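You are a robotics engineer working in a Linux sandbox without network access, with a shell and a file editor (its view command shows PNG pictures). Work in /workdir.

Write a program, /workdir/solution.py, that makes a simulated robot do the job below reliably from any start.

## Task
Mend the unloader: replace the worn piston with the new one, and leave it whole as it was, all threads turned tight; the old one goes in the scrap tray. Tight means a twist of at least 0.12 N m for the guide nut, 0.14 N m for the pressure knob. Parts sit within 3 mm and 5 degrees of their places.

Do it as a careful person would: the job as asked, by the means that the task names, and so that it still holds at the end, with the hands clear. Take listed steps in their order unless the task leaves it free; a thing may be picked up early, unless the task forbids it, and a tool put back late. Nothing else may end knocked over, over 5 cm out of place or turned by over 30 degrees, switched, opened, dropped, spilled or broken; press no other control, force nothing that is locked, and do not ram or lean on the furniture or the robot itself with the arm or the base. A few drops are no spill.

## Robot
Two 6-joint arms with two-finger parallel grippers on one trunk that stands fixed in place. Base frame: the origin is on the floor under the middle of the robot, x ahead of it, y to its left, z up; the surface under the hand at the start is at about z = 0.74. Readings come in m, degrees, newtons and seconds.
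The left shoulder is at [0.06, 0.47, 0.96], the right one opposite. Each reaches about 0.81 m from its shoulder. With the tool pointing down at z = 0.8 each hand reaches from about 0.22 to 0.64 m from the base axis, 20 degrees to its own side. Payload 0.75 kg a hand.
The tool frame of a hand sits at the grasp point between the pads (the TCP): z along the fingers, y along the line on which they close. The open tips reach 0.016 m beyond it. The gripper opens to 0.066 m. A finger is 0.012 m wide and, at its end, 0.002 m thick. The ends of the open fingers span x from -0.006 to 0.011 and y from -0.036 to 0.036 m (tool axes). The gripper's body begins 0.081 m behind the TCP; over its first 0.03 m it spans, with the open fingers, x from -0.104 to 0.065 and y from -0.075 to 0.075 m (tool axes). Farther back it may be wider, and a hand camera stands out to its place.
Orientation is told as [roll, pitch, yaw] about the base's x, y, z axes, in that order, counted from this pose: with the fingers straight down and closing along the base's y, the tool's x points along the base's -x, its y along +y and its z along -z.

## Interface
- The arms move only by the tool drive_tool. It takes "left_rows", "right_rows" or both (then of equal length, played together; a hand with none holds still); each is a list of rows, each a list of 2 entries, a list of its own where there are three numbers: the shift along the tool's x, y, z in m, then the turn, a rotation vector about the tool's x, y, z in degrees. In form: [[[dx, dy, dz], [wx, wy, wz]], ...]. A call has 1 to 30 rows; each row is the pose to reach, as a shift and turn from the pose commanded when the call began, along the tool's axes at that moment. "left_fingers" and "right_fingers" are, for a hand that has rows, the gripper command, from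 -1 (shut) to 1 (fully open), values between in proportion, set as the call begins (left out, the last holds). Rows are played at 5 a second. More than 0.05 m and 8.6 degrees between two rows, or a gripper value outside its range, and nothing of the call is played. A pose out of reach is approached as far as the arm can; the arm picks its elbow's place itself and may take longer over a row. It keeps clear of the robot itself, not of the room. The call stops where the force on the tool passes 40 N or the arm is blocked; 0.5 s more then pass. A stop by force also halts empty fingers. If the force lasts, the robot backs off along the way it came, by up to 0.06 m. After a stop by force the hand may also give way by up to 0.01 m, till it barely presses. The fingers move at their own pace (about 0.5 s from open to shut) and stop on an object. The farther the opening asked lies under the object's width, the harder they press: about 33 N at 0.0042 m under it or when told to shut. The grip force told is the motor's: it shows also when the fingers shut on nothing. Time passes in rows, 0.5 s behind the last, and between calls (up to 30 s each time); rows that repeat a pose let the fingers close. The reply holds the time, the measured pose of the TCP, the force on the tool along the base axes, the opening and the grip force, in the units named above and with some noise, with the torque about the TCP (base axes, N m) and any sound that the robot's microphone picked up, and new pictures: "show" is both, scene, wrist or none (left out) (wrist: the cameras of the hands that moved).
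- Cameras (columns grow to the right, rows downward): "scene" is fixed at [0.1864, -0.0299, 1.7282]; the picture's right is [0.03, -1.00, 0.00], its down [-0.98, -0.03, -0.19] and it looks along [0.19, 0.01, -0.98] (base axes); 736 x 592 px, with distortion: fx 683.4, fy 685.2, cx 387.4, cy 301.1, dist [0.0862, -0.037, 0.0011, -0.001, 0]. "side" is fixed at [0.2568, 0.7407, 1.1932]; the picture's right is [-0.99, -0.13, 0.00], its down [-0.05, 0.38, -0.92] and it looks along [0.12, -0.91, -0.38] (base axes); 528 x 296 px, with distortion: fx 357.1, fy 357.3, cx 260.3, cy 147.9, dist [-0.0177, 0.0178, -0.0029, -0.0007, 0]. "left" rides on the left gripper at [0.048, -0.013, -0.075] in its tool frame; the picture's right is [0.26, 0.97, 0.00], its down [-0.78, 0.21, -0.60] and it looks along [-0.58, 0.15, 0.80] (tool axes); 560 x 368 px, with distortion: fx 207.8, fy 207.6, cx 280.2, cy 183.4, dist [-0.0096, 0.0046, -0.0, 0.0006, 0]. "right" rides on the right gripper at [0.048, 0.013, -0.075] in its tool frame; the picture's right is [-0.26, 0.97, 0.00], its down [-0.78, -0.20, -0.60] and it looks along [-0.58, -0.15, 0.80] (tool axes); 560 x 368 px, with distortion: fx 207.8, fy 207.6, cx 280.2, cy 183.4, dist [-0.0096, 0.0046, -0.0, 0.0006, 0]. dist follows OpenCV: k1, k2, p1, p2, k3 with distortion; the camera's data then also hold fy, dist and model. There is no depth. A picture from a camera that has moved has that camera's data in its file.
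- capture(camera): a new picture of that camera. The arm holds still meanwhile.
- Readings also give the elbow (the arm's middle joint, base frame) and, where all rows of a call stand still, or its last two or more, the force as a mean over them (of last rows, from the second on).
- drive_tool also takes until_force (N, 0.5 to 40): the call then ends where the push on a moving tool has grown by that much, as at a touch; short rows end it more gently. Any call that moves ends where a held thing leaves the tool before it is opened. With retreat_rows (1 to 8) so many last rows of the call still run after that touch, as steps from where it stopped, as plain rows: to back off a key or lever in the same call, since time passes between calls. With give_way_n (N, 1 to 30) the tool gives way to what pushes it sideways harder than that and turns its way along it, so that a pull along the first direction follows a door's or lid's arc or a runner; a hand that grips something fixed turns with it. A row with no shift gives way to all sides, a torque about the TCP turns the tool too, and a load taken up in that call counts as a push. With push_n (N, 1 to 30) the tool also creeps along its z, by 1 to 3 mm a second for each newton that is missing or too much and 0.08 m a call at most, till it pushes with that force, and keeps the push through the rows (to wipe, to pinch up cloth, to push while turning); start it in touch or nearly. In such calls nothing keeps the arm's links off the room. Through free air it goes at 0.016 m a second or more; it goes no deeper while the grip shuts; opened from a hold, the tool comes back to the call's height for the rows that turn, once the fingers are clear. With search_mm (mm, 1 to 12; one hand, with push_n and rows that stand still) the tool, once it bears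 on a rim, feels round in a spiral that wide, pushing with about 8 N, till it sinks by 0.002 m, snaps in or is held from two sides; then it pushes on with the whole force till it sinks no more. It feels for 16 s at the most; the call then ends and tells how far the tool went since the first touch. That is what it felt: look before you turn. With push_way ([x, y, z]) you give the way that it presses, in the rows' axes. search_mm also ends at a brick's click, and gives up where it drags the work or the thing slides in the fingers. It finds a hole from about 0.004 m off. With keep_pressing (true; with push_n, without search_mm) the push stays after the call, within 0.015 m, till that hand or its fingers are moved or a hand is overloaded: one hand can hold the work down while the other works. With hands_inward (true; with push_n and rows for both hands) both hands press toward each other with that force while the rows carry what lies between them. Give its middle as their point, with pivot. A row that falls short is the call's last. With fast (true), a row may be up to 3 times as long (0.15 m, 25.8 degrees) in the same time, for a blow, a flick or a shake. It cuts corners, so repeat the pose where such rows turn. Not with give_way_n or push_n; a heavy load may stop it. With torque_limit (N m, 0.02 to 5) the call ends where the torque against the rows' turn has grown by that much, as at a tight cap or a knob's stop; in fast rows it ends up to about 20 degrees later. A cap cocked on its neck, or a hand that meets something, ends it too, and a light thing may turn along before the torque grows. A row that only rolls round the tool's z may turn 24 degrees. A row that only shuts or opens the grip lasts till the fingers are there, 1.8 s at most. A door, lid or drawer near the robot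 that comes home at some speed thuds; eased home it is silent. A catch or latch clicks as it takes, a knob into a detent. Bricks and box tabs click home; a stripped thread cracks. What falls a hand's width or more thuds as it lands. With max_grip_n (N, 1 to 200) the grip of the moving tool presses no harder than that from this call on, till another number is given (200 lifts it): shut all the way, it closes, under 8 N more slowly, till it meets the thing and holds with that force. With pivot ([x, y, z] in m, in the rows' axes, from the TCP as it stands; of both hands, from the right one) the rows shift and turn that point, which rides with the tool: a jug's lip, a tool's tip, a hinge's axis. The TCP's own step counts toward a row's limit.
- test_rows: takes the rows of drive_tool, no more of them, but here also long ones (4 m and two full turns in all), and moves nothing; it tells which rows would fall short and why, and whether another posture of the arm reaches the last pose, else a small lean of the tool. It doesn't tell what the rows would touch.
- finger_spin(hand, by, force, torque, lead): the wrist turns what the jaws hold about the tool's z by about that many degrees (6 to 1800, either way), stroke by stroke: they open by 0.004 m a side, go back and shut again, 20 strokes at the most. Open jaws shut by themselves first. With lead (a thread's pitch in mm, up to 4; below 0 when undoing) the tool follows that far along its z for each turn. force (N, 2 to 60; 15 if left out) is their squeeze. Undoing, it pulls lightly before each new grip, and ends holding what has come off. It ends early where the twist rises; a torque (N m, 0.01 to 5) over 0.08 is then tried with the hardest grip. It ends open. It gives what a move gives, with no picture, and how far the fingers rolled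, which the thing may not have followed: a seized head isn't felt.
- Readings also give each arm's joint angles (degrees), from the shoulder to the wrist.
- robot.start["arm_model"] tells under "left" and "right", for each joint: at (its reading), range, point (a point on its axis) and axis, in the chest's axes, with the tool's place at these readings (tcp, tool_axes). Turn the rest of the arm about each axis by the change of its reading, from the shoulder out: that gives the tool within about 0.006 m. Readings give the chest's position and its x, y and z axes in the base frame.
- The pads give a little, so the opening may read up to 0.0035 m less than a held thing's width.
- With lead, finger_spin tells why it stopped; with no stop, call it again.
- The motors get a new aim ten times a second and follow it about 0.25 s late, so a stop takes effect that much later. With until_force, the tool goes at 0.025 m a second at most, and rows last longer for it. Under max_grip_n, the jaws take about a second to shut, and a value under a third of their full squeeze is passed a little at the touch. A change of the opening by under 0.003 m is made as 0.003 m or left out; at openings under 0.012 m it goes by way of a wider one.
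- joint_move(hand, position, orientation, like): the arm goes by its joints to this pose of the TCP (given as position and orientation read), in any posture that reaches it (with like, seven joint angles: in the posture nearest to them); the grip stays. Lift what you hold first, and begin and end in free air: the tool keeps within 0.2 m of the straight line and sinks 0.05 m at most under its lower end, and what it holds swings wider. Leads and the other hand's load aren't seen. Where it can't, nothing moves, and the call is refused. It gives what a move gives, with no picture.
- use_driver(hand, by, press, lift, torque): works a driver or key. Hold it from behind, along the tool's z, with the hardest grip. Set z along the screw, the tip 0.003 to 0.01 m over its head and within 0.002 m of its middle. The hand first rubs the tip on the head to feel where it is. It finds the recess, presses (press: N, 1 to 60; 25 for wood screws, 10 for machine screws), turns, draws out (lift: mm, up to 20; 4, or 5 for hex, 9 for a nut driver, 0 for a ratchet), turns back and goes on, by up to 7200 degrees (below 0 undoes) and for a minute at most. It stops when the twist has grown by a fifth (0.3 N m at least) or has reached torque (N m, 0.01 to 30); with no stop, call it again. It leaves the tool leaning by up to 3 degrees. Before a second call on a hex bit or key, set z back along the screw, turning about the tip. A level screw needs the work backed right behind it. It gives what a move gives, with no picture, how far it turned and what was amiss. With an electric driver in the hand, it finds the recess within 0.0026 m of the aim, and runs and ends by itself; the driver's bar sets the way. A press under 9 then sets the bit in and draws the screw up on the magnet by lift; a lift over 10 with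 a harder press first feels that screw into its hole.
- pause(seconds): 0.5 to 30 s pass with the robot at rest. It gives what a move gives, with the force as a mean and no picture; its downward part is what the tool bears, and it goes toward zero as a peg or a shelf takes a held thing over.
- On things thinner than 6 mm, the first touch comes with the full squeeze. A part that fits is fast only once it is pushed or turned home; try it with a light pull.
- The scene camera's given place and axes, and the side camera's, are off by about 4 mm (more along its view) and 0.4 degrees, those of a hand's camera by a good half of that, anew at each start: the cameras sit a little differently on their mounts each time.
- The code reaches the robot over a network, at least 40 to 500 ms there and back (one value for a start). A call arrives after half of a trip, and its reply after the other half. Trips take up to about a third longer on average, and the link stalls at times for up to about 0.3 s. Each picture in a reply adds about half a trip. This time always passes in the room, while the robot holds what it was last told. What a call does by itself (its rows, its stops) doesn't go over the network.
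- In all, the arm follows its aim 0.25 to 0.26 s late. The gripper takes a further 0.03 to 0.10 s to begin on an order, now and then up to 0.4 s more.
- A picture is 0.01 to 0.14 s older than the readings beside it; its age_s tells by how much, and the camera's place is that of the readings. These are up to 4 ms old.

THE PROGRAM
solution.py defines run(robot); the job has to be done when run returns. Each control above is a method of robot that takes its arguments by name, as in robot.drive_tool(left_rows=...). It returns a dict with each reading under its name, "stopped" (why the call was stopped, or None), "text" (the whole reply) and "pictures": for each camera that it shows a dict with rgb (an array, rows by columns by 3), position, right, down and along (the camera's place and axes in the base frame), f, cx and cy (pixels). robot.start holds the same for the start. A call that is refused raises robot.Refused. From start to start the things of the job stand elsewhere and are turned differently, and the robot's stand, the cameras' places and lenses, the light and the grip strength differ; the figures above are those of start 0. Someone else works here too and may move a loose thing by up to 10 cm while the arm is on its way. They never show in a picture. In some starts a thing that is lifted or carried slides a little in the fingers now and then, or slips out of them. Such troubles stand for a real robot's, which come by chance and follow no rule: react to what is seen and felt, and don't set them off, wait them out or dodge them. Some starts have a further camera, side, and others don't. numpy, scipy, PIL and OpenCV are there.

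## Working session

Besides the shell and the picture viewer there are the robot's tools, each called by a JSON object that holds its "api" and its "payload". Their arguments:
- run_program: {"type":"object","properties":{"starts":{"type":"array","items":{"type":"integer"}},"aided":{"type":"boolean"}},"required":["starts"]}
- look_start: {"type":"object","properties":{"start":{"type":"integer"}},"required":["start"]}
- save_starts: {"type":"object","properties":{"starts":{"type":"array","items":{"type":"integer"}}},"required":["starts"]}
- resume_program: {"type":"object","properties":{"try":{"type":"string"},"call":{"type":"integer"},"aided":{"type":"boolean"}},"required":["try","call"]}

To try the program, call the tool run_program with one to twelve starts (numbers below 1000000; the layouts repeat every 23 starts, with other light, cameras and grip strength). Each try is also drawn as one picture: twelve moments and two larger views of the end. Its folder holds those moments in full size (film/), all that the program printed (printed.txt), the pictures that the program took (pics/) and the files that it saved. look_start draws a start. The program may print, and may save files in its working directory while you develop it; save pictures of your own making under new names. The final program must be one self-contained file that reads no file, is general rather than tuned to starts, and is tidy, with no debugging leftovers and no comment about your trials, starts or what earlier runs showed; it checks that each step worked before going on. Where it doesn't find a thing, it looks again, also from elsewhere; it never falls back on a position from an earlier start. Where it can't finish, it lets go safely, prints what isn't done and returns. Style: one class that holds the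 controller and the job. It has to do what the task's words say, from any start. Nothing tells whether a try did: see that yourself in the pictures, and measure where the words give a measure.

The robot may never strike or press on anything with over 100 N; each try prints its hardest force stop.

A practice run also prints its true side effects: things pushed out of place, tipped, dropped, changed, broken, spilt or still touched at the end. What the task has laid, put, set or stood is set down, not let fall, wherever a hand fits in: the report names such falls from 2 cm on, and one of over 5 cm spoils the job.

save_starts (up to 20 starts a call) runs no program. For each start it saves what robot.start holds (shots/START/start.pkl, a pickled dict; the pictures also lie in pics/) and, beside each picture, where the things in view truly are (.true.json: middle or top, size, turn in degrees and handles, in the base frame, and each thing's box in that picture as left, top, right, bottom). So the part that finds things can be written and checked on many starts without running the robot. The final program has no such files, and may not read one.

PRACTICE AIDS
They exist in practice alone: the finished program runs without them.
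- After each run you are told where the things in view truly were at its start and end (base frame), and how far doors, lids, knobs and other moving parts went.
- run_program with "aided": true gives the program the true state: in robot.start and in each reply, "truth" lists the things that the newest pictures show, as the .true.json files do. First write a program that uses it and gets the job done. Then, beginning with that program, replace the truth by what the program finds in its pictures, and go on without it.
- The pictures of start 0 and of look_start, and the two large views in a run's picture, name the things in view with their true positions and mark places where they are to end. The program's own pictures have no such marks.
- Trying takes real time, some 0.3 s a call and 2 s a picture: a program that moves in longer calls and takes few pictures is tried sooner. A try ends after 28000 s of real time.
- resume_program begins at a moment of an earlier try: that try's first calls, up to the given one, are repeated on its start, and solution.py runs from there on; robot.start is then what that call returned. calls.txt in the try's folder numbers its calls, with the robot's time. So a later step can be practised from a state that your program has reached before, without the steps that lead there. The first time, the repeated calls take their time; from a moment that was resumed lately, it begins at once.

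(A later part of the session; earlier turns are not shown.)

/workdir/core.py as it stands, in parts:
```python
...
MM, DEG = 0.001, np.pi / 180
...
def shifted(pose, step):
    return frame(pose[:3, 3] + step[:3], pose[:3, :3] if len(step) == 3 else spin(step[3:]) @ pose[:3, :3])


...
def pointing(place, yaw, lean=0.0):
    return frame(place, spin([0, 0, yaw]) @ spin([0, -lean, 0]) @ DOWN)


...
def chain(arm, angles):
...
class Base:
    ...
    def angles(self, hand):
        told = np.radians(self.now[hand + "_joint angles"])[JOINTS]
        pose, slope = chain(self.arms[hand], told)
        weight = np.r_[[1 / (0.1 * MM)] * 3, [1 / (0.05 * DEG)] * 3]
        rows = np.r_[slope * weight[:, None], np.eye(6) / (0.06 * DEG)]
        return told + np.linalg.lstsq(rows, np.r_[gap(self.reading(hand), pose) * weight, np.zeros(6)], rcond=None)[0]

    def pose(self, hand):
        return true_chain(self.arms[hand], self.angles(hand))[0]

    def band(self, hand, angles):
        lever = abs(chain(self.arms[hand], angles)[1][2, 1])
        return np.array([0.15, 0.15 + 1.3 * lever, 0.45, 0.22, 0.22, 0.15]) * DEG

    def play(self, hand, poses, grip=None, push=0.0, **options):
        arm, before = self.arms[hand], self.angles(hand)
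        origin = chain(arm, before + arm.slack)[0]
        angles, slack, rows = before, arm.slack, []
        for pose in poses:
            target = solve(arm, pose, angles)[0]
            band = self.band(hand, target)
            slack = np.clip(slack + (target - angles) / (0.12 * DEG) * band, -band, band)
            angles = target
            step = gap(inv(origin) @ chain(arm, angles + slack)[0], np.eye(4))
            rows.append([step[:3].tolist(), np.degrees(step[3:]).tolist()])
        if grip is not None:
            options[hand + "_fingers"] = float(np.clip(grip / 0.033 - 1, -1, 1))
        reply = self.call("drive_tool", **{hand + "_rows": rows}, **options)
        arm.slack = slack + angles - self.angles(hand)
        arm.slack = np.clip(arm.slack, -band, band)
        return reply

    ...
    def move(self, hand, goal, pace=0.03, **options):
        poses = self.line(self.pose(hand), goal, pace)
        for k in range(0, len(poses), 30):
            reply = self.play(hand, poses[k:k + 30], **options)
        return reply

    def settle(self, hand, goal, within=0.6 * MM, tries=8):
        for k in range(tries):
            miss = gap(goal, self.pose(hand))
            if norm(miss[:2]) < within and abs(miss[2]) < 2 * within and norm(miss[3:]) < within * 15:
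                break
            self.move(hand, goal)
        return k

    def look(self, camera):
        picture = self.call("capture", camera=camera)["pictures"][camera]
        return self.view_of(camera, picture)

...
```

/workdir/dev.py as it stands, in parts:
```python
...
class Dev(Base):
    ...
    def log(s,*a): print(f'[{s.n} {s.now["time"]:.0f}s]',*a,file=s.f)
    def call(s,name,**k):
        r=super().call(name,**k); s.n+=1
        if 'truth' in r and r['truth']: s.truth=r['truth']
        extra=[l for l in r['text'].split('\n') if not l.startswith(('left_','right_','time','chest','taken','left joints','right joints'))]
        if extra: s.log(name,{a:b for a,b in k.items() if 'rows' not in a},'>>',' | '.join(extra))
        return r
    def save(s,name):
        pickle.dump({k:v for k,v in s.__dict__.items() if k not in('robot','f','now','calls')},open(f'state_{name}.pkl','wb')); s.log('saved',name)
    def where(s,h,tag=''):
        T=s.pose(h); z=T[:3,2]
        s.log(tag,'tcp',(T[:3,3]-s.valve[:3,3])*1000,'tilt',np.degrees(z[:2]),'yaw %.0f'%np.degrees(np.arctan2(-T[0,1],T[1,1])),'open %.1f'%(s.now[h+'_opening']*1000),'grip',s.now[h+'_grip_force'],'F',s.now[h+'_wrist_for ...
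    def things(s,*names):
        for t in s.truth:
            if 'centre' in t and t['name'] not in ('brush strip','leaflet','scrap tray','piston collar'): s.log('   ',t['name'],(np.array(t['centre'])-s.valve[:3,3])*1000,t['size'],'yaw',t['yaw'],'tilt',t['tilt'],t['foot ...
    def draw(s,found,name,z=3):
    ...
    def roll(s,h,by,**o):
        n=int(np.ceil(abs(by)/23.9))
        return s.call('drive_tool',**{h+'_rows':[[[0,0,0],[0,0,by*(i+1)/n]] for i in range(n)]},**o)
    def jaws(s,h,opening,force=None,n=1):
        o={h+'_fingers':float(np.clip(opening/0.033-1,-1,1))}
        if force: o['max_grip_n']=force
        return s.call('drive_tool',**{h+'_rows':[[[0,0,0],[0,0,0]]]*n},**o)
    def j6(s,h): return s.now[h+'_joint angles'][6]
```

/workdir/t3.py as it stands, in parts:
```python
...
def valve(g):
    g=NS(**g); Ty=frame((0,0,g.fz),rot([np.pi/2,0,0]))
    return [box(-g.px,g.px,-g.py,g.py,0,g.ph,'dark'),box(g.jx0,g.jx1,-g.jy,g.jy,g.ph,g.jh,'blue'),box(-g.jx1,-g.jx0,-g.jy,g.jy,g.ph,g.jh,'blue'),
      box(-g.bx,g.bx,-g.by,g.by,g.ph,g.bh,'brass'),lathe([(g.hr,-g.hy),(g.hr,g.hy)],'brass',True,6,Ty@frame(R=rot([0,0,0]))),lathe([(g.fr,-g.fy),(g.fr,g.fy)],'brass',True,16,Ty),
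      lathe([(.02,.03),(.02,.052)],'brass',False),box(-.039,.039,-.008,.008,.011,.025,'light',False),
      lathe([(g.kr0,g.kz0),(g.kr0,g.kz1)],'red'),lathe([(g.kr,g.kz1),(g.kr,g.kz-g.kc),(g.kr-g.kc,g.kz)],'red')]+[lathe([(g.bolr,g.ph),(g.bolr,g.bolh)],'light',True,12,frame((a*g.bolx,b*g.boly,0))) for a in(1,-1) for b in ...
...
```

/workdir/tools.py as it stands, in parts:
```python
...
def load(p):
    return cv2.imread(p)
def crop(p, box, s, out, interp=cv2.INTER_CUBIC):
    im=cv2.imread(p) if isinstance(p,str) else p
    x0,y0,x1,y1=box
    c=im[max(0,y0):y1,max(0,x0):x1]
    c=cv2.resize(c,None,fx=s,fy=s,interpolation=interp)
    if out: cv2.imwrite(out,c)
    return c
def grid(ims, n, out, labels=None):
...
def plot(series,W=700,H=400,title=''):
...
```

View /workdir/v/a.png

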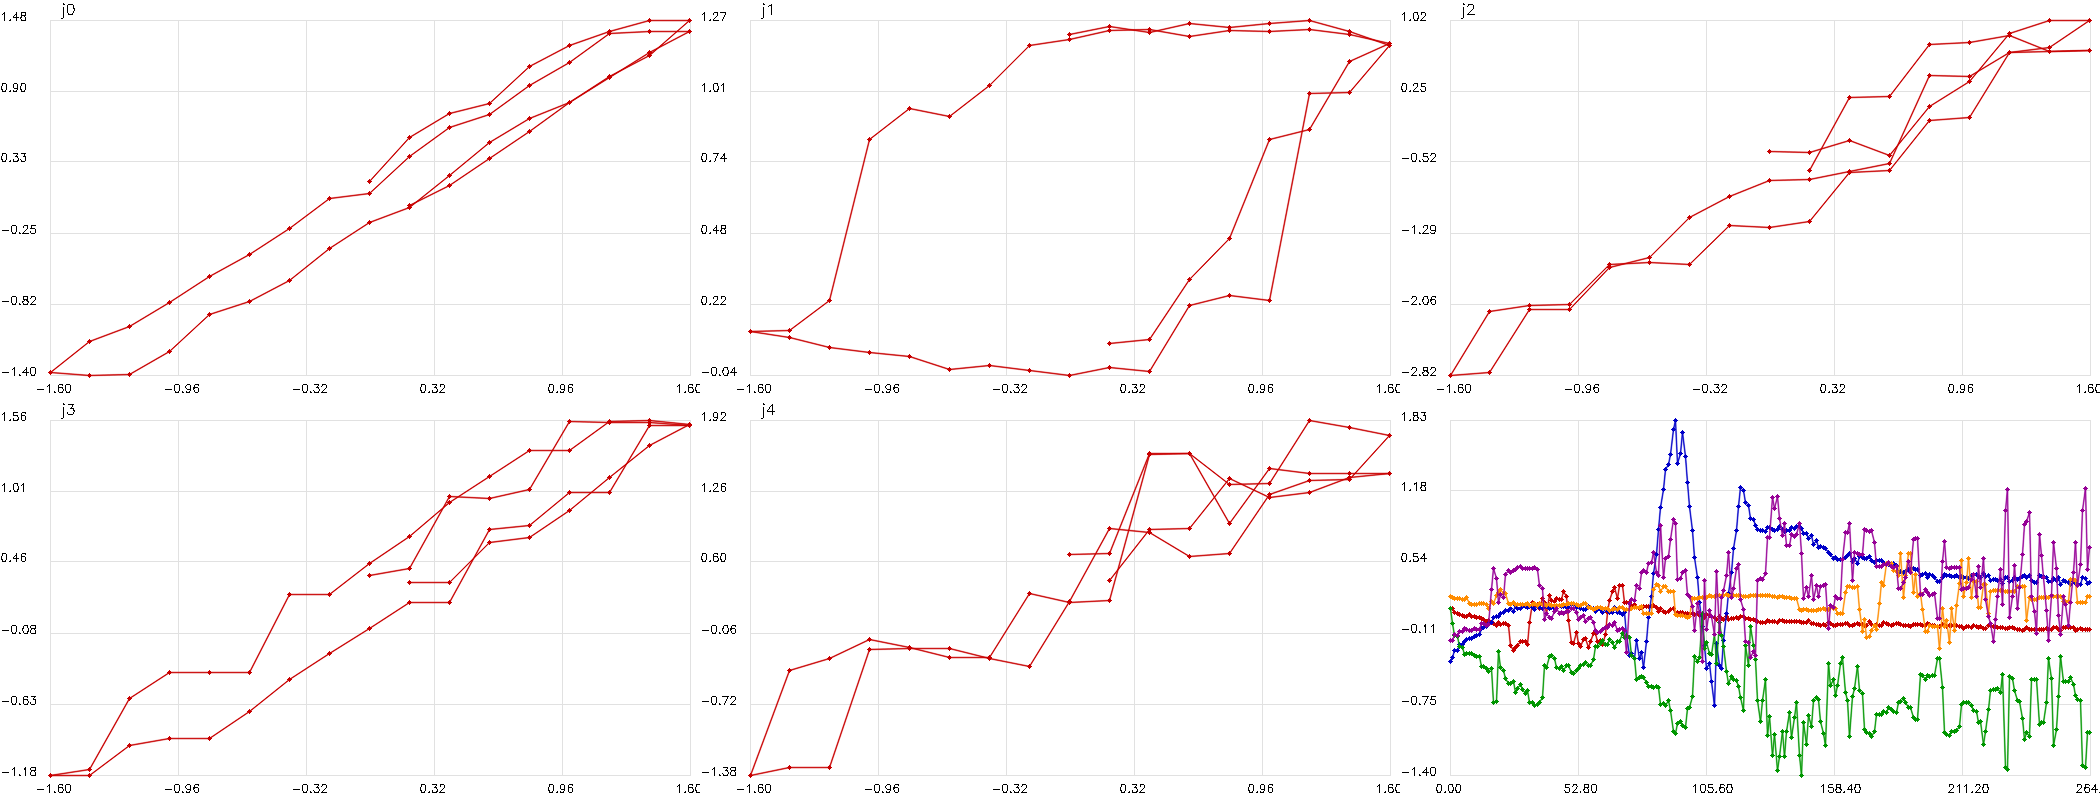

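```bash
cd /workdir; cat > t8.py <<'EOF'
from tools import *
from core import *
L=pickle.load(open('runs/009_start0/L.pkl','rb'))
arm=pickle.load(open('runs/008_start0/state_c.pkl','rb'))['arms']['right']
np.set_printoptions(precision=2)
tau=np.array([chain(arm,l[3])[1].T@np.r_[l[4],l[5]] for l in L]); d=np.degrees([l[3]-l[2] for l in L])
ims=[plot([(d[:,j],tau[:,j],0),(d[:17,j],tau[:17,j])],title=f'j{j}') for j in range(6)]
grid(ims,3,'v/a.png')
for j in range(6): print(j,np.polyfit(d[:,j],tau[:,j],1),np.polyfit(d[:17,j],tau[:17,j],1))
print(chain(arm,L[0][3])[1])
EOF
python t8.py
```

```text
0 [0.47 0.07] [0.58 0.1 ]
1 [0.12 0.18] [-3.45  0.17]
2 [0.04 0.11] [5.02 3.37]
3 [0.16 0.01] [0.53 0.03]
4 [ 1.22 -0.43] [-11.81   0.64]
5 [0.01 0.01] [-0.3  -0.02]
[[-0.4  -0.04 -0.16 -0.15 -0.14  0.  ]
 [ 0.38 -0.05 -0.17  0.14 -0.15  0.  ]
 [ 0.   -0.55 -0.29 -0.01  0.01 -0.  ]
 [ 0.   -0.73 -0.73  0.68 -0.73 -0.  ]
 [ 0.    0.69  0.69  0.72  0.69 -0.04]
 [ 1.    0.    0.   -0.09 -0.03 -1.  ]]
```

View /workdir/v/a.png

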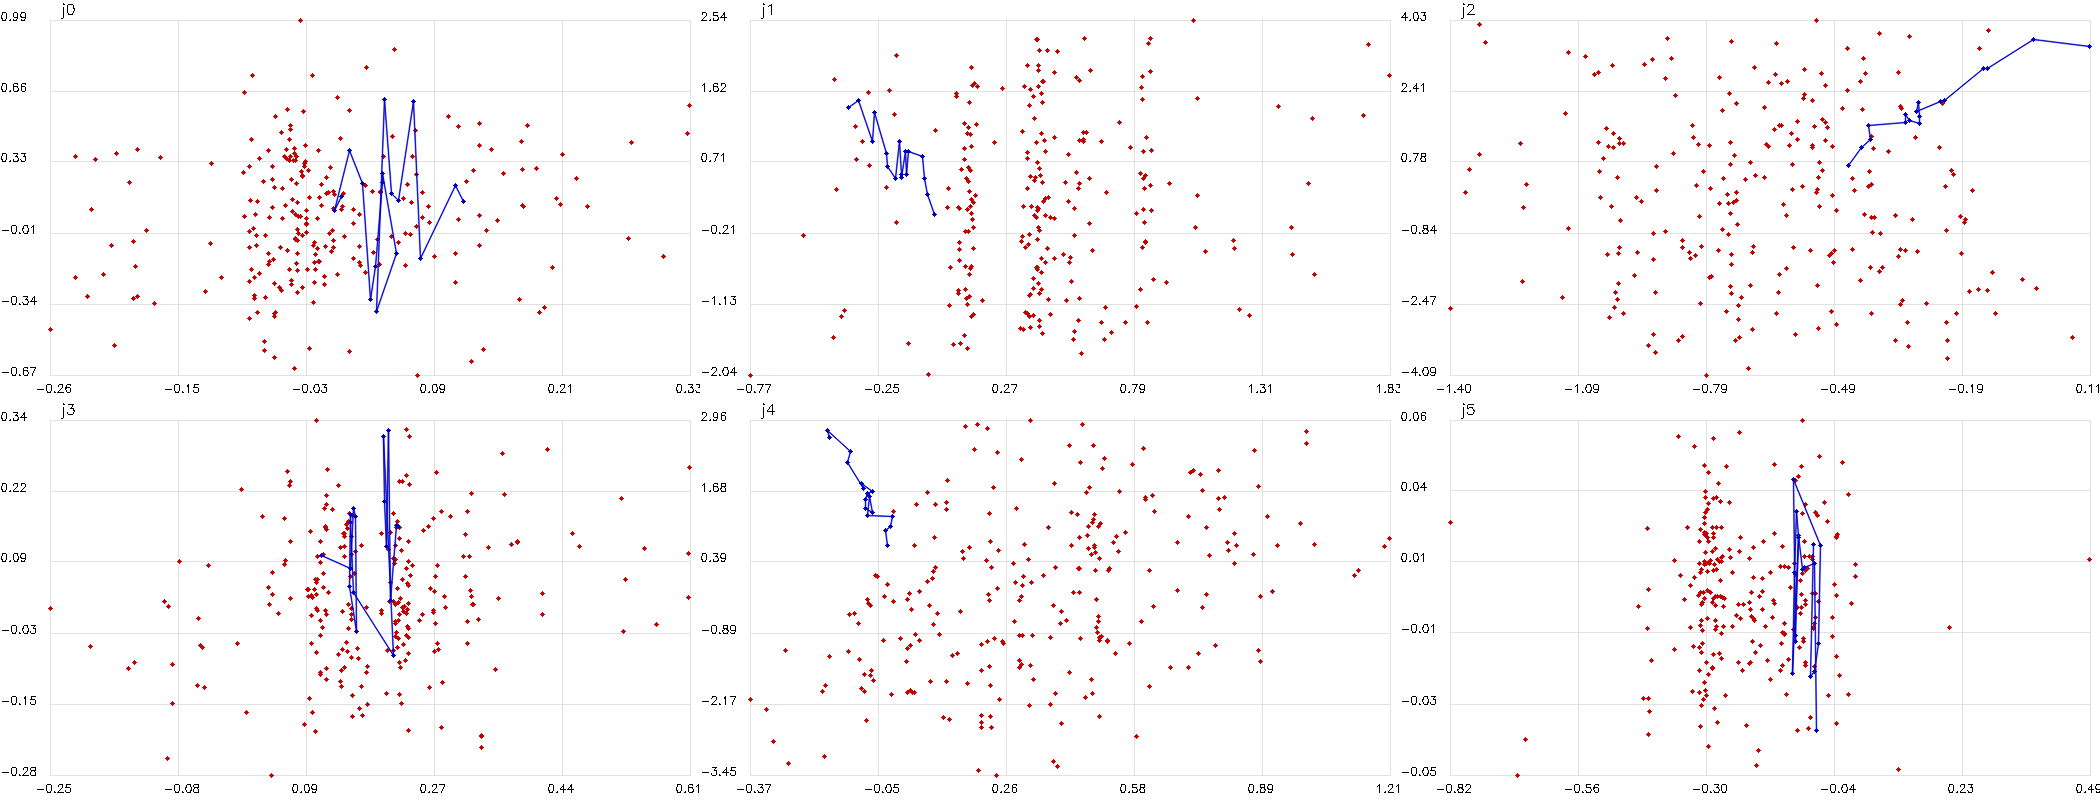

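```bash
cd /workdir; python - <<'EOF'
import re
s=open('core.py').read()
s=s.replace("def play(self, hand, poses, grip=None, push=0.0, **options):","def play(self, hand, poses, grip=None, free=True, **options):")
s=s.replace("""        angles, slack, rows = before, arm.slack, []
""","""        angles, slack, rows = before, arm.slack, []
        slack = np.clip(slack, -self.band(hand, before), self.band(hand, before))
""")
s=s.replace("""        arm.slack = np.clip(arm.slack, -band, band)
""","""        if free:
            arm.slack = np.clip(arm.slack, -band, band)
""")
open('core.py','w').write(s)
s=open('dev.py').read()
s=s.replace("""        return s.call('drive_tool',**{h+'_rows':[[[0,0,0],[0,0,by*(i+1)/n]] for i in range(n)]},**o)""",
"""        q=s.angles(h); r=s.call('drive_tool',**{h+'_rows':[[[0,0,0],[0,0,by*(i+1)/n]] for i in range(n)]},**o)
        d=q-s.angles(h); d[5]=0; s.arms[h].slack=s.arms[h].slack+d; return r""")
s=s.replace("""        return s.call('drive_tool',**{h+'_rows':[[[0,0,0],[0,0,0]]]*n},**o)""",
"""        q=s.angles(h); r=s.call('drive_tool',**{h+'_rows':[[[0,0,0],[0,0,0]]]*n},**o)
        s.arms[h].slack=s.arms[h].slack+q-s.angles(h); return r
    def yaw(s,h): P=s.pose(h); return np.arctan2(-P[0,1],P[1,1])
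    def to(s,h,p,yaw=None,fine=False,lean=0,**o):
        G=pointing(s.valve[:3,3]+np.array(p)*MM,s.yaw(h) if yaw is None else yaw*DEG,lean*DEG); s.move(h,G,**o)
        if fine: s.settle(h,G,0.7*MM,5)
        s.where(h,str(p))""")
s=s.replace("if 'centre' in t and t['name'] not in ('brush strip','leaflet','scrap tray','piston collar')","if 'centre' in t and (any(n in t['name'] for n in names) if names else t['name'] not in ('brush strip','leaflet','scrap tray','piston collar'))")
open('dev.py','w').write(s)
EOF
cat > solution.py <<'EOF'
import sys; sys.path.insert(0,'/workdir')
from dev import *
def run(robot):
    s=Dev(robot,'/workdir/runs/008_start0/state_c.pkl'); h='right'; k=s.valve[:3,3]; out={}
    def views(tag,c=(0,0),zs=(130,110,110,90,70)):
        out[tag]=[]
        for (yaw,back,lean),z in zip(((45,0,0),(0,40,10),(90,40,10),(45,60,25),(0,80,45)),zs):
            a=np.radians(yaw); s.to(h,[c[0]-back*np.cos(a),c[1]-back*np.sin(a),z],yaw,lean=lean); out[tag].append(s.look(h))
        s.to(h,[-40,-40,150],45)
        pickle.dump((out,s.valve),open('views.pkl','wb'))
    s.jaws(h,0.04); s.to(h,[0,0,135],45,True); s.to(h,[0,0,105],45,True,pace=0.01); s.look(h)
    s.jaws(h,0,10); s.where(h,'shut'); s.look(h); s.things('spring')
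    s.to(h,[0,0,150],45,pace=0.008); s.look(h); s.things('spring','piston')
    s.to(h,[0,-100,150],45);  s.to(h,[-10,-100,45],45,True); s.look(h); s.things('spring')
    for z in (30,26,23): s.to(h,[-10,-100,z],45,free=False)
    s.jaws(h,0.04); s.to(h,[-10,-100,70],45,pace=0.01); s.look(h); s.things('spring'); s.to(h,[-10,-100,150],45)
    views('nut'); s.save('d')
    s.jaws(h,0.044); s.to(h,[0,0,130],60,True); s.to(h,[0,0,82],60,True,pace=0.01); s.look(h)
    s.roll(h,180); s.log('j6',s.j6(h))
    for i in range(8):
        s.jaws(h,0,20); s.where(h,'shut')
        s.roll(h,-300); s.where(h,'rolled')
        s.look(h); s.things('nut','worn')
        P=s.pose(h)
        s.move(h,shifted(P,np.array([0,0,.003])),free=False); s.where(h,'pull')
        if s.pose(h)[2,3]-P[2,3]>0.002: break
        s.move(h,shifted(P,np.array([0,0,-.001])),free=False); s.where(h,'relax')
        s.jaws(h,0.040); s.where(h,'open')
        s.roll(h,300); s.to(h,[0,0,82+i*1.2])
    s.save('e')
EOF
```

```text
(no output)
```

{"api": "resume_program", "payload": {"try": "008_start0", "call": 101, "aided": true}}

```text
start 0: the program ran to its end; ended at 222 s after 67 calls; force stops 1, the hardest at 57 N; side effects: none; picture: runs/010_start0/film.png
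truly, at the start (base frame, m): new piston middle [0.332, -0.15, 0.772], turned -164.0 degrees; pressure knob middle [0.44, -0.07, 0.825], turned -90.0 degrees; scrap tray top [0.385, 0.146, 0.744], turned -81.0 degrees; scrap tray middle [0.385, 0.146, 0.753], turned -81.0 degrees; piston collar middle [0.38, -0.235, 0.747], turned -90.0 degrees; brush strip middle [0.41, -0.412, 0.758], turned 0.0 degrees; brush strip middle [0.41, -0.462, 0.758], turned 0.0 degrees; brush strip middle [0.41, -0.512, 0.758], turned 0.0 degrees; leaflet middle [0.699, -0.127, 0.873], turned -98.0 degrees; brush strip middle [0.41, -0.562, 0.758], turned 0.0 degrees
truly, at the end (base frame, m): new piston middle [0.332, -0.15, 0.772], turned -164.0 degrees; valve spring middle [0.431, -0.171, 0.756], turned -90.0 degrees; guide nut middle [0.44, -0.07, 0.812], turned 147.0 degrees; pressure knob middle [0.482, -0.209, 0.773], turned -146.0 degrees; worn piston middle [0.44, -0.07, 0.812], turned -90.0 degrees; scrap tray top [0.385, 0.146, 0.744], turned -81.0 degrees; piston collar middle [0.38, -0.235, 0.747], turned -90.0 degrees; scrap tray middle [0.385, 0.146, 0.753], turned -81.0 degrees; leaflet middle [0.699, -0.127, 0.873], turned -98.0 degrees; brush strip middle [0.41, -0.412, 0.758], turned 0.0 degrees; brush strip middle [0.41, -0.462, 0.758], turned 0.0 degrees
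```

```bash
cd /workdir; cat runs/010_start0/dev.txt | cut -c1-260; ls runs/010_start0/pics/*.png | xargs -n1 basename | tr '\n' ' '; python -c "
from tools import *
import glob
fs=sorted(glob.glob('runs/010_start0/pics/*_right.png'))[1:]
grid([crop(f,(140,20,420,280),1.7,None) for f in fs],4,'v/a.png',[f[-13:] for f in fs])
"
```

```text
[105 141s] [0, 0, 135] tcp [ -0.26  -0.41 133.71] tilt [ 0.24 -0.28] yaw 45 open 38.8 grip 0.0 F [11.8, 13.9, -1.1] M [-0.09, 0.2, -0.03] elbow 53
[108 144s] [0, 0, 105] tcp [  0.51   0.26 106.32] tilt [-0.07 -0.06] yaw 45 open 38.8 grip 0.0 F [-8.0, -7.7, -0.9] M [0.21, -0.08, -0.03] elbow 54
[110 146s] shut tcp [  1.82   0.18 107.63] tilt [ 0.16 -0.1 ] yaw 45 open 20.2 grip 9.2 F [-0.6, 1.2, 1.2] M [-0.16, 0.16, 0.0] elbow 54
[111 146s]     valve spring [ 1. -1. 95.] [0.021, 0.021, 0.032] yaw -90.0 tilt 0 [0.819, 0.851]
[112 148s] [0, 0, 150] tcp [  1.26   0.81 148.85] tilt [-0.02  0.17] yaw 45 open 20.0 grip 9.3 F [0.5, 1.5, -5.9] M [0.07, -0.22, -0.01] elbow 50
[113 148s]     new piston [-108.  -80.   32.] [0.017, 0.017, 0.064] yaw -164.0 tilt 0 [0.74, 0.804]
[113 148s]     valve spring [  0.  -1. 136.] [0.021, 0.021, 0.032] yaw -90.0 tilt 0 [0.86, 0.892]
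[113 148s]     worn piston [ 0.  0. 72.] [0.017, 0.017, 0.064] yaw -90.0 tilt 0 [0.78, 0.844]
[113 148s]     piston collar [ -60. -165.    7.] [0.048, 0.048, 0.014] yaw -90.0 tilt 0 [0.74, 0.754]
[114 150s] [0, -100, 150] tcp [  1.87 -99.43 154.31] tilt [0.32 0.55] yaw 45 open 20.0 grip 9.7 F [8.5, 7.9, -2.3] M [0.09, -0.03, -0.08] elbow 78
[120 156s] [-10, -100, 45] tcp [ -11.09 -101.09   43.74] tilt [-0.28 -0.22] yaw 45 open 20.0 grip 9.4 F [0.9, 1.3, -5.4] M [0.08, -0.18, 0.03] elbow 86
[121 156s]     valve spring [ -12. -102.   31.] [0.021, 0.021, 0.032] yaw -90.0 tilt 1 [0.755, 0.787]
[122 157s] [-10, -100, 30] tcp [  -8.77 -100.97   31.97] tilt [-0.05  0.06] yaw 45 open 20.0 grip 10.4 F [-2.5, -1.4, 2.3] M [-0.16, 0.15, 0.0] elbow 86
[123 158s] [-10, -100, 26] tcp [  -8.36 -100.96   29.16] tilt [ 0.15 -0.  ] yaw 45 open 20.0 grip 9.6 F [-3.4, -3.7, 4.7] M [0.12, -0.08, -0.01] elbow 86
[124 159s] [-10, -100, 23] tcp [  -7.65 -100.34   29.18] tilt [0.39 0.16] yaw 45 open 20.2 grip 10.0 F [-1.0, -1.5, 10.7] M [-0.24, 0.16, 0.02] elbow 86
[126 162s] [-10, -100, 70] tcp [ -8.53 -99.25  71.68] tilt [-0.02  0.18] yaw 45 open 40.0 grip 0.1 F [1.1, 0.6, -4.5] M [0.11, -0.22, 0.04] elbow 85
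[127 162s]     valve spring [  -9. -101.   16.] [0.021, 0.021, 0.032] yaw -90.0 tilt 0 [0.74, 0.772]
[128 164s] [-10, -100, 150] tcp [  -9.6  -100.75  151.69] tilt [ 0.21 -0.13] yaw 45 open 40.0 grip 0.1 F [1.8, 0.6, -4.7] M [0.22, -0.11, -0.03] elbow 81
[129 166s] [np.float64(0.0), np.float64(0.0), 130] tcp [  0.66   0.82 130.55] tilt [ 0.21 -0.02] yaw 45 open 40.0 grip 0.1 F [-9.9, -10.7, -0.8] M [0.09, -0.2, 0.02] elbow 52
[131 168s] [np.float64(-40.0), np.float64(0.0), 110] tcp [-38.64   0.19 111.82] tilt [10.25 -0.19] yaw -0 open 40.0 grip 0.0 F [9.1, 10.8, -1.8] M [-0.14, 0.16, -0.04] elbow 75
[133 172s] [np.float64(-2.4492935982947065e-15), np.float64(-40.0), 110] tcp [  0.56 -39.81 109.82] tilt [ 0.06 10.19] yaw 90 open 40.0 grip 0.1 F [-4.3, -3.9, -0.1] M [-0.07, -0.08, -0.02] elbow 76
[135 174s] [np.float64(-42.42640687119285), np.float64(-42.426406871192846), 90] tcp [-42.33 -42.78  91.61] tilt [17.03 17.  ] yaw 45 open 40.0 grip 0.0 F [7.3, 7.1, -3.8] M [-0.13, 0.17, -0.04] elbow 105
[137 177s] [np.float64(-80.0), np.float64(0.0), 70] tcp [-76.1    0.19  71.39] tilt [40.87 -0.08] yaw -0 open 40.0 grip 0.0 F [-1.9, -6.8, 1.8] M [0.13, 0.1, 0.1] elbow 99
[139 180s] [-40, -40, 150] tcp [-42.23 -40.65 150.56] tilt [-0.07  0.56] yaw 45 open 40.0 grip 0.0 F [-7.4, -7.3, -1.3] M [0.07, -0.2, 0.04] elbow 76
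[139 180s] saved d
[143 185s] [0, 0, 130] tcp [  0.52  -0.33 128.94] tilt [0.11 0.07] yaw 60 open 44.0 grip 0.2 F [12.3, 12.5, -1.5] M [-0.16, 0.09, -0.01] elbow 53
[146 189s] [0, 0, 82] tcp [ 0.5  -0.2  82.13] tilt [-0.12 -0.07] yaw 60 open 44.0 grip 0.1 F [-4.2, -4.0, -2.8] M [0.09, -0.19, 0.05] elbow 56
[148 191s] j6 166.1
[149 193s] shut tcp [ 1.47  2.44 85.76] tilt [0.11 0.25] yaw -120 open 23.2 grip 18.5 F [-4.0, -6.1, 0.9] M [-0.11, -0.15, 0.04] elbow 56
[150 196s] rolled tcp [ 2.41  0.72 86.24] tilt [0.11 0.15] yaw 179 open 23.2 grip 19.4 F [2.0, 1.8, 4.5] M [-0.15, 0.04, -0.02] elbow 56
[151 196s]     guide nut [ 0.  0. 71.] [0.024, 0.028, 0.017] yaw -151.0 tilt 0 [0.803, 0.82]
[151 196s]     worn piston [ 0.  0. 72.] [0.017, 0.017, 0.064] yaw -90.0 tilt 0 [0.78, 0.844]
[152 197s] pull tcp [ 1.81  0.79 86.94] tilt [-0.08  0.04] yaw 180 open 23.6 grip 19.3 F [-8.5, -10.3, -14.3] M [0.09, -0.22, 0.07] elbow 55
[153 198s] relax tcp [ 1.9   0.78 86.94] tilt [-0.07  0.05] yaw 180 open 23.2 grip 19.4 F [-5.0, -6.3, -5.3] M [-0.17, 0.23, -0.04] elbow 55
[154 200s] open tcp [ 2.    0.68 86.94] tilt [-0.07  0.05] yaw 180 open 40.2 grip 0.0 F [2.2, 2.1, 0.3] M [0.0, 0.06, 0.04] elbow 55
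[156 204s] [0, 0, 82.0] tcp [ 1.07  2.67 85.06] tilt [0.22 0.35] yaw -120 open 40.2 grip 0.1 F [8.7, 9.7, -0.9] M [-0.2, 0.11, -0.02] elbow 56
[157 206s] shut tcp [ 0.4  1.2 81.2] tilt [0.06 0.4 ] yaw -120 open 23.2 grip 18.7 F [9.5, 10.5, 1.1] M [-0.15, 0.13, -0.05] elbow 57
[158 209s] rolled tcp [ 0.52  0.6  82.47] tilt [0.09 0.38] yaw 179 open 23.2 grip 18.9 F [-5.4, -5.9, -0.7] M [0.21, -0.02, -0.07] elbow 57
[159 209s]     guide nut [ 0.  0. 72.] [0.024, 0.028, 0.017] yaw 149.0 tilt 0 [0.804, 0.821]
[159 209s]     worn piston [ 0.  0. 72.] [0.017, 0.017, 0.064] yaw -90.0 tilt 0 [0.78, 0.844]
[160 210s] pull tcp [ 0.41  0.6  82.57] tilt [0.1  0.28] yaw 179 open 23.2 grip 18.2 F [-5.8, -6.5, -7.8] M [0.16, -0.19, -0.03] elbow 57
[161 211s] relax tcp [ 0.64  0.53 82.4 ] tilt [0.41 0.53] yaw 180 open 23.2 grip 18.5 F [8.6, 8.9, 4.2] M [-0.28, 0.25, -0.11] elbow 57
[162 213s] open tcp [ 0.54  0.52 82.38] tilt [0.43 0.55] yaw 179 open 40.2 grip 0.1 F [3.5, 3.6, -0.6] M [-0.09, 0.12, -0.02] elbow 57
[164 217s] [0, 0, 83.2] tcp [-0.54 -2.38 78.5 ] tilt [-0.17 -0.42] yaw -120 open 40.2 grip 0.0 F [-9.1, -9.3, -0.3] M [0.22, -0.09, -0.01] elbow 57
[165 218s] shut tcp [-1.   -1.45 78.06] tilt [-0.25 -0.51] yaw -120 open 29.8 grip 20.1 F [-9.8, -8.6, -0.4] M [0.17, -0.36, -0.02] elbow 57
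[166 220s] drive_tool {} >> stops so far: 1, the hardest at 57 N | stopped in row 9 (right hand): the force on the tool passed its limit at 57 N (the readings are from after the stop); the commanded pose is now the measured one
[166 220s] rolled tcp [16.9  13.19 78.62] tilt [3.65 3.72] yaw 38 open 14.4 grip 13.0 F [3.2, 5.2, -6.3] M [0.18, 0.19, 0.08] elbow 55
[167 220s]     guide nut [ 0.  0. 72.] [0.024, 0.028, 0.017] yaw 146.0 tilt 0 [0.804, 0.821]
[167 220s]     worn piston [ 0.  0. 72.] [0.017, 0.017, 0.064] yaw -90.0 tilt 0 [0.78, 0.844]
[168 222s] drive_tool {} >> stops so far: 1, the hardest at 57 N
[168 222s] pull tcp [26.6 23.3 82. ] tilt [6.36 6.55] yaw 38 open 0.0 grip 10.7 F [1.0, 1.6, -3.9] M [-0.01, 0.15, -0.05] elbow 55
[168 222s] saved e
136_right.png 138_right.png 141_right.png 149_right.png 156_right.png 160_right.png 162_right.png 164_right.png 166_right.png 169_right.png 179_right.png 183_right.png 193_right.png 202_right.png 
```

View /workdir/v/a.png

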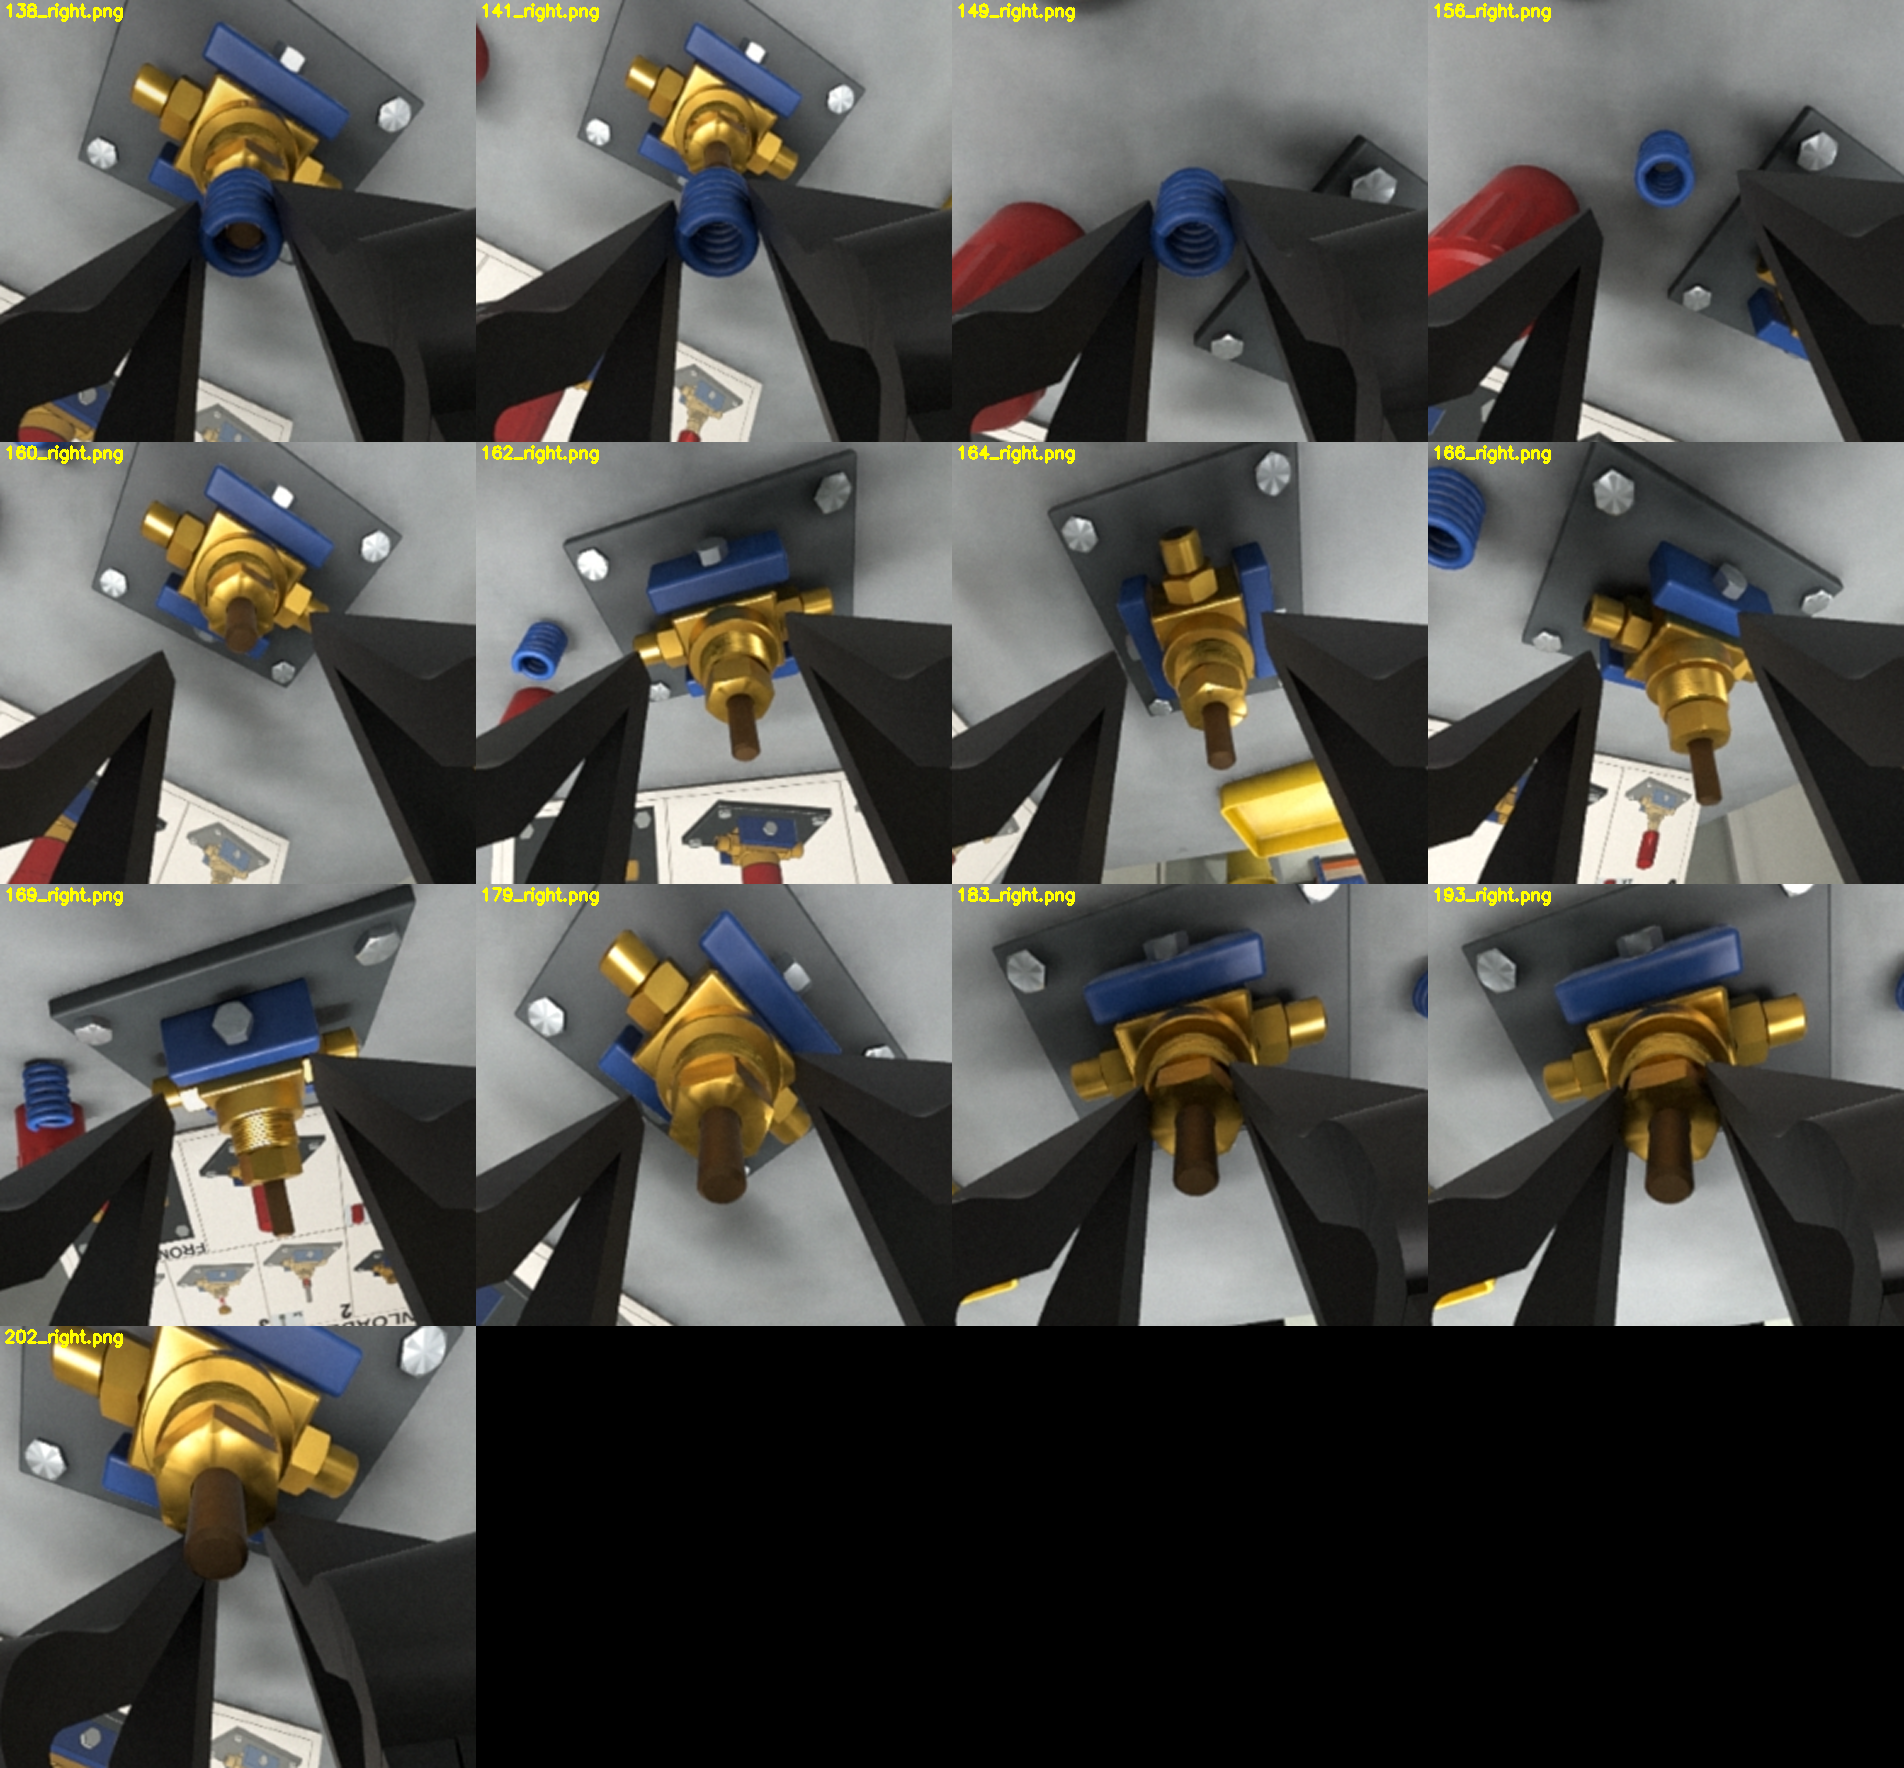

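```bash
cd /workdir; cat > t8.py <<'EOF'
from tools import *
from core import *
L=pickle.load(open('runs/009_start0/L.pkl','rb'))
arm=pickle.load(open('runs/008_start0/state_c.pkl','rb'))['arms']['right']
np.set_printoptions(precision=2)
W=np.array([np.r_[l[4],l[5]] for l in L]); d=np.degrees([l[3]-l[2] for l in L])
rad=np.array([.68,.73,0]); tan=np.array([-.73,.68,0])
Wr=np.c_[W[:,:3]@rad,W[:,:3]@tan,W[:,2],W[:,3:]@rad,W[:,3:]@tan,W[:,5]]
print(Wr.std(0)); print(np.corrcoef(np.c_[Wr,d].T)[:6])
for j in range(6):
    A=np.c_[Wr,np.ones(len(W))]; x=np.linalg.lstsq(A,d[:,j],rcond=None)[0]; print(j,np.round(x,3).tolist(),d[:,j].std(),(d[:,j]-A@x).std())
n=np.arange(len(L))
grid([plot([(n,Wr[:,j])],W=1000,H=260,title=str(j)) for j in range(6)]+[plot([(n,d[:,j])],W=1000,H=260,title='d'+str(j)) for j in range(6)],2,'v/a.png')
EOF
python t8.py
```

```text
[8.02 0.53 1.47 0.05 0.16 0.02]
[[ 1.   -0.11  0.57 -0.08  0.66 -0.16 -0.    0.44 -0.05 -0.04 -0.25 -0.02]
 [-0.11  1.    0.02  0.06  0.03 -0.05  0.16 -0.19  0.14  0.02 -0.04  0.01]
 [ 0.57  0.02  1.   -0.03  0.74 -0.13 -0.02 -0.36  0.15 -0.07 -0.34  0.12]
 [-0.08  0.06 -0.03  1.   -0.08 -0.15  0.11 -0.12  0.16  0.38 -0.14  0.03]
 [ 0.66  0.03  0.74 -0.08  1.   -0.2  -0.01  0.04 -0.08 -0.05 -0.    0.09]
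 [-0.16 -0.05 -0.13 -0.15 -0.2   1.   -0.01 -0.04  0.05 -0.03 -0.03 -0.06]]
0 [0.001, 0.031, -0.003, 0.217, -0.004, 0.09, -0.011] 0.09954758900587944 0.09757060851985108
1 [0.044, -0.062, -0.276, -0.571, 0.486, -0.113, 0.267] 0.41309273693670684 0.20390271432760165
2 [-0.001, 0.075, 0.091, 0.902, -0.684, 0.746, -0.604] 0.29876952226487563 0.27672739867221985
3 [0.0, -0.001, -0.009, 0.995, 0.044, 0.132, 0.172] 0.12620787960106378 0.11643440098428197
4 [-0.015, -0.051, -0.144, -0.88, 1.397, -0.812, 0.273] 0.31913117667942376 0.2597381555034819
5 [-0.003, -0.003, 0.013, 0.069, 0.063, -0.251, -0.204] 0.12854587595607794 0.1264513981589997
```

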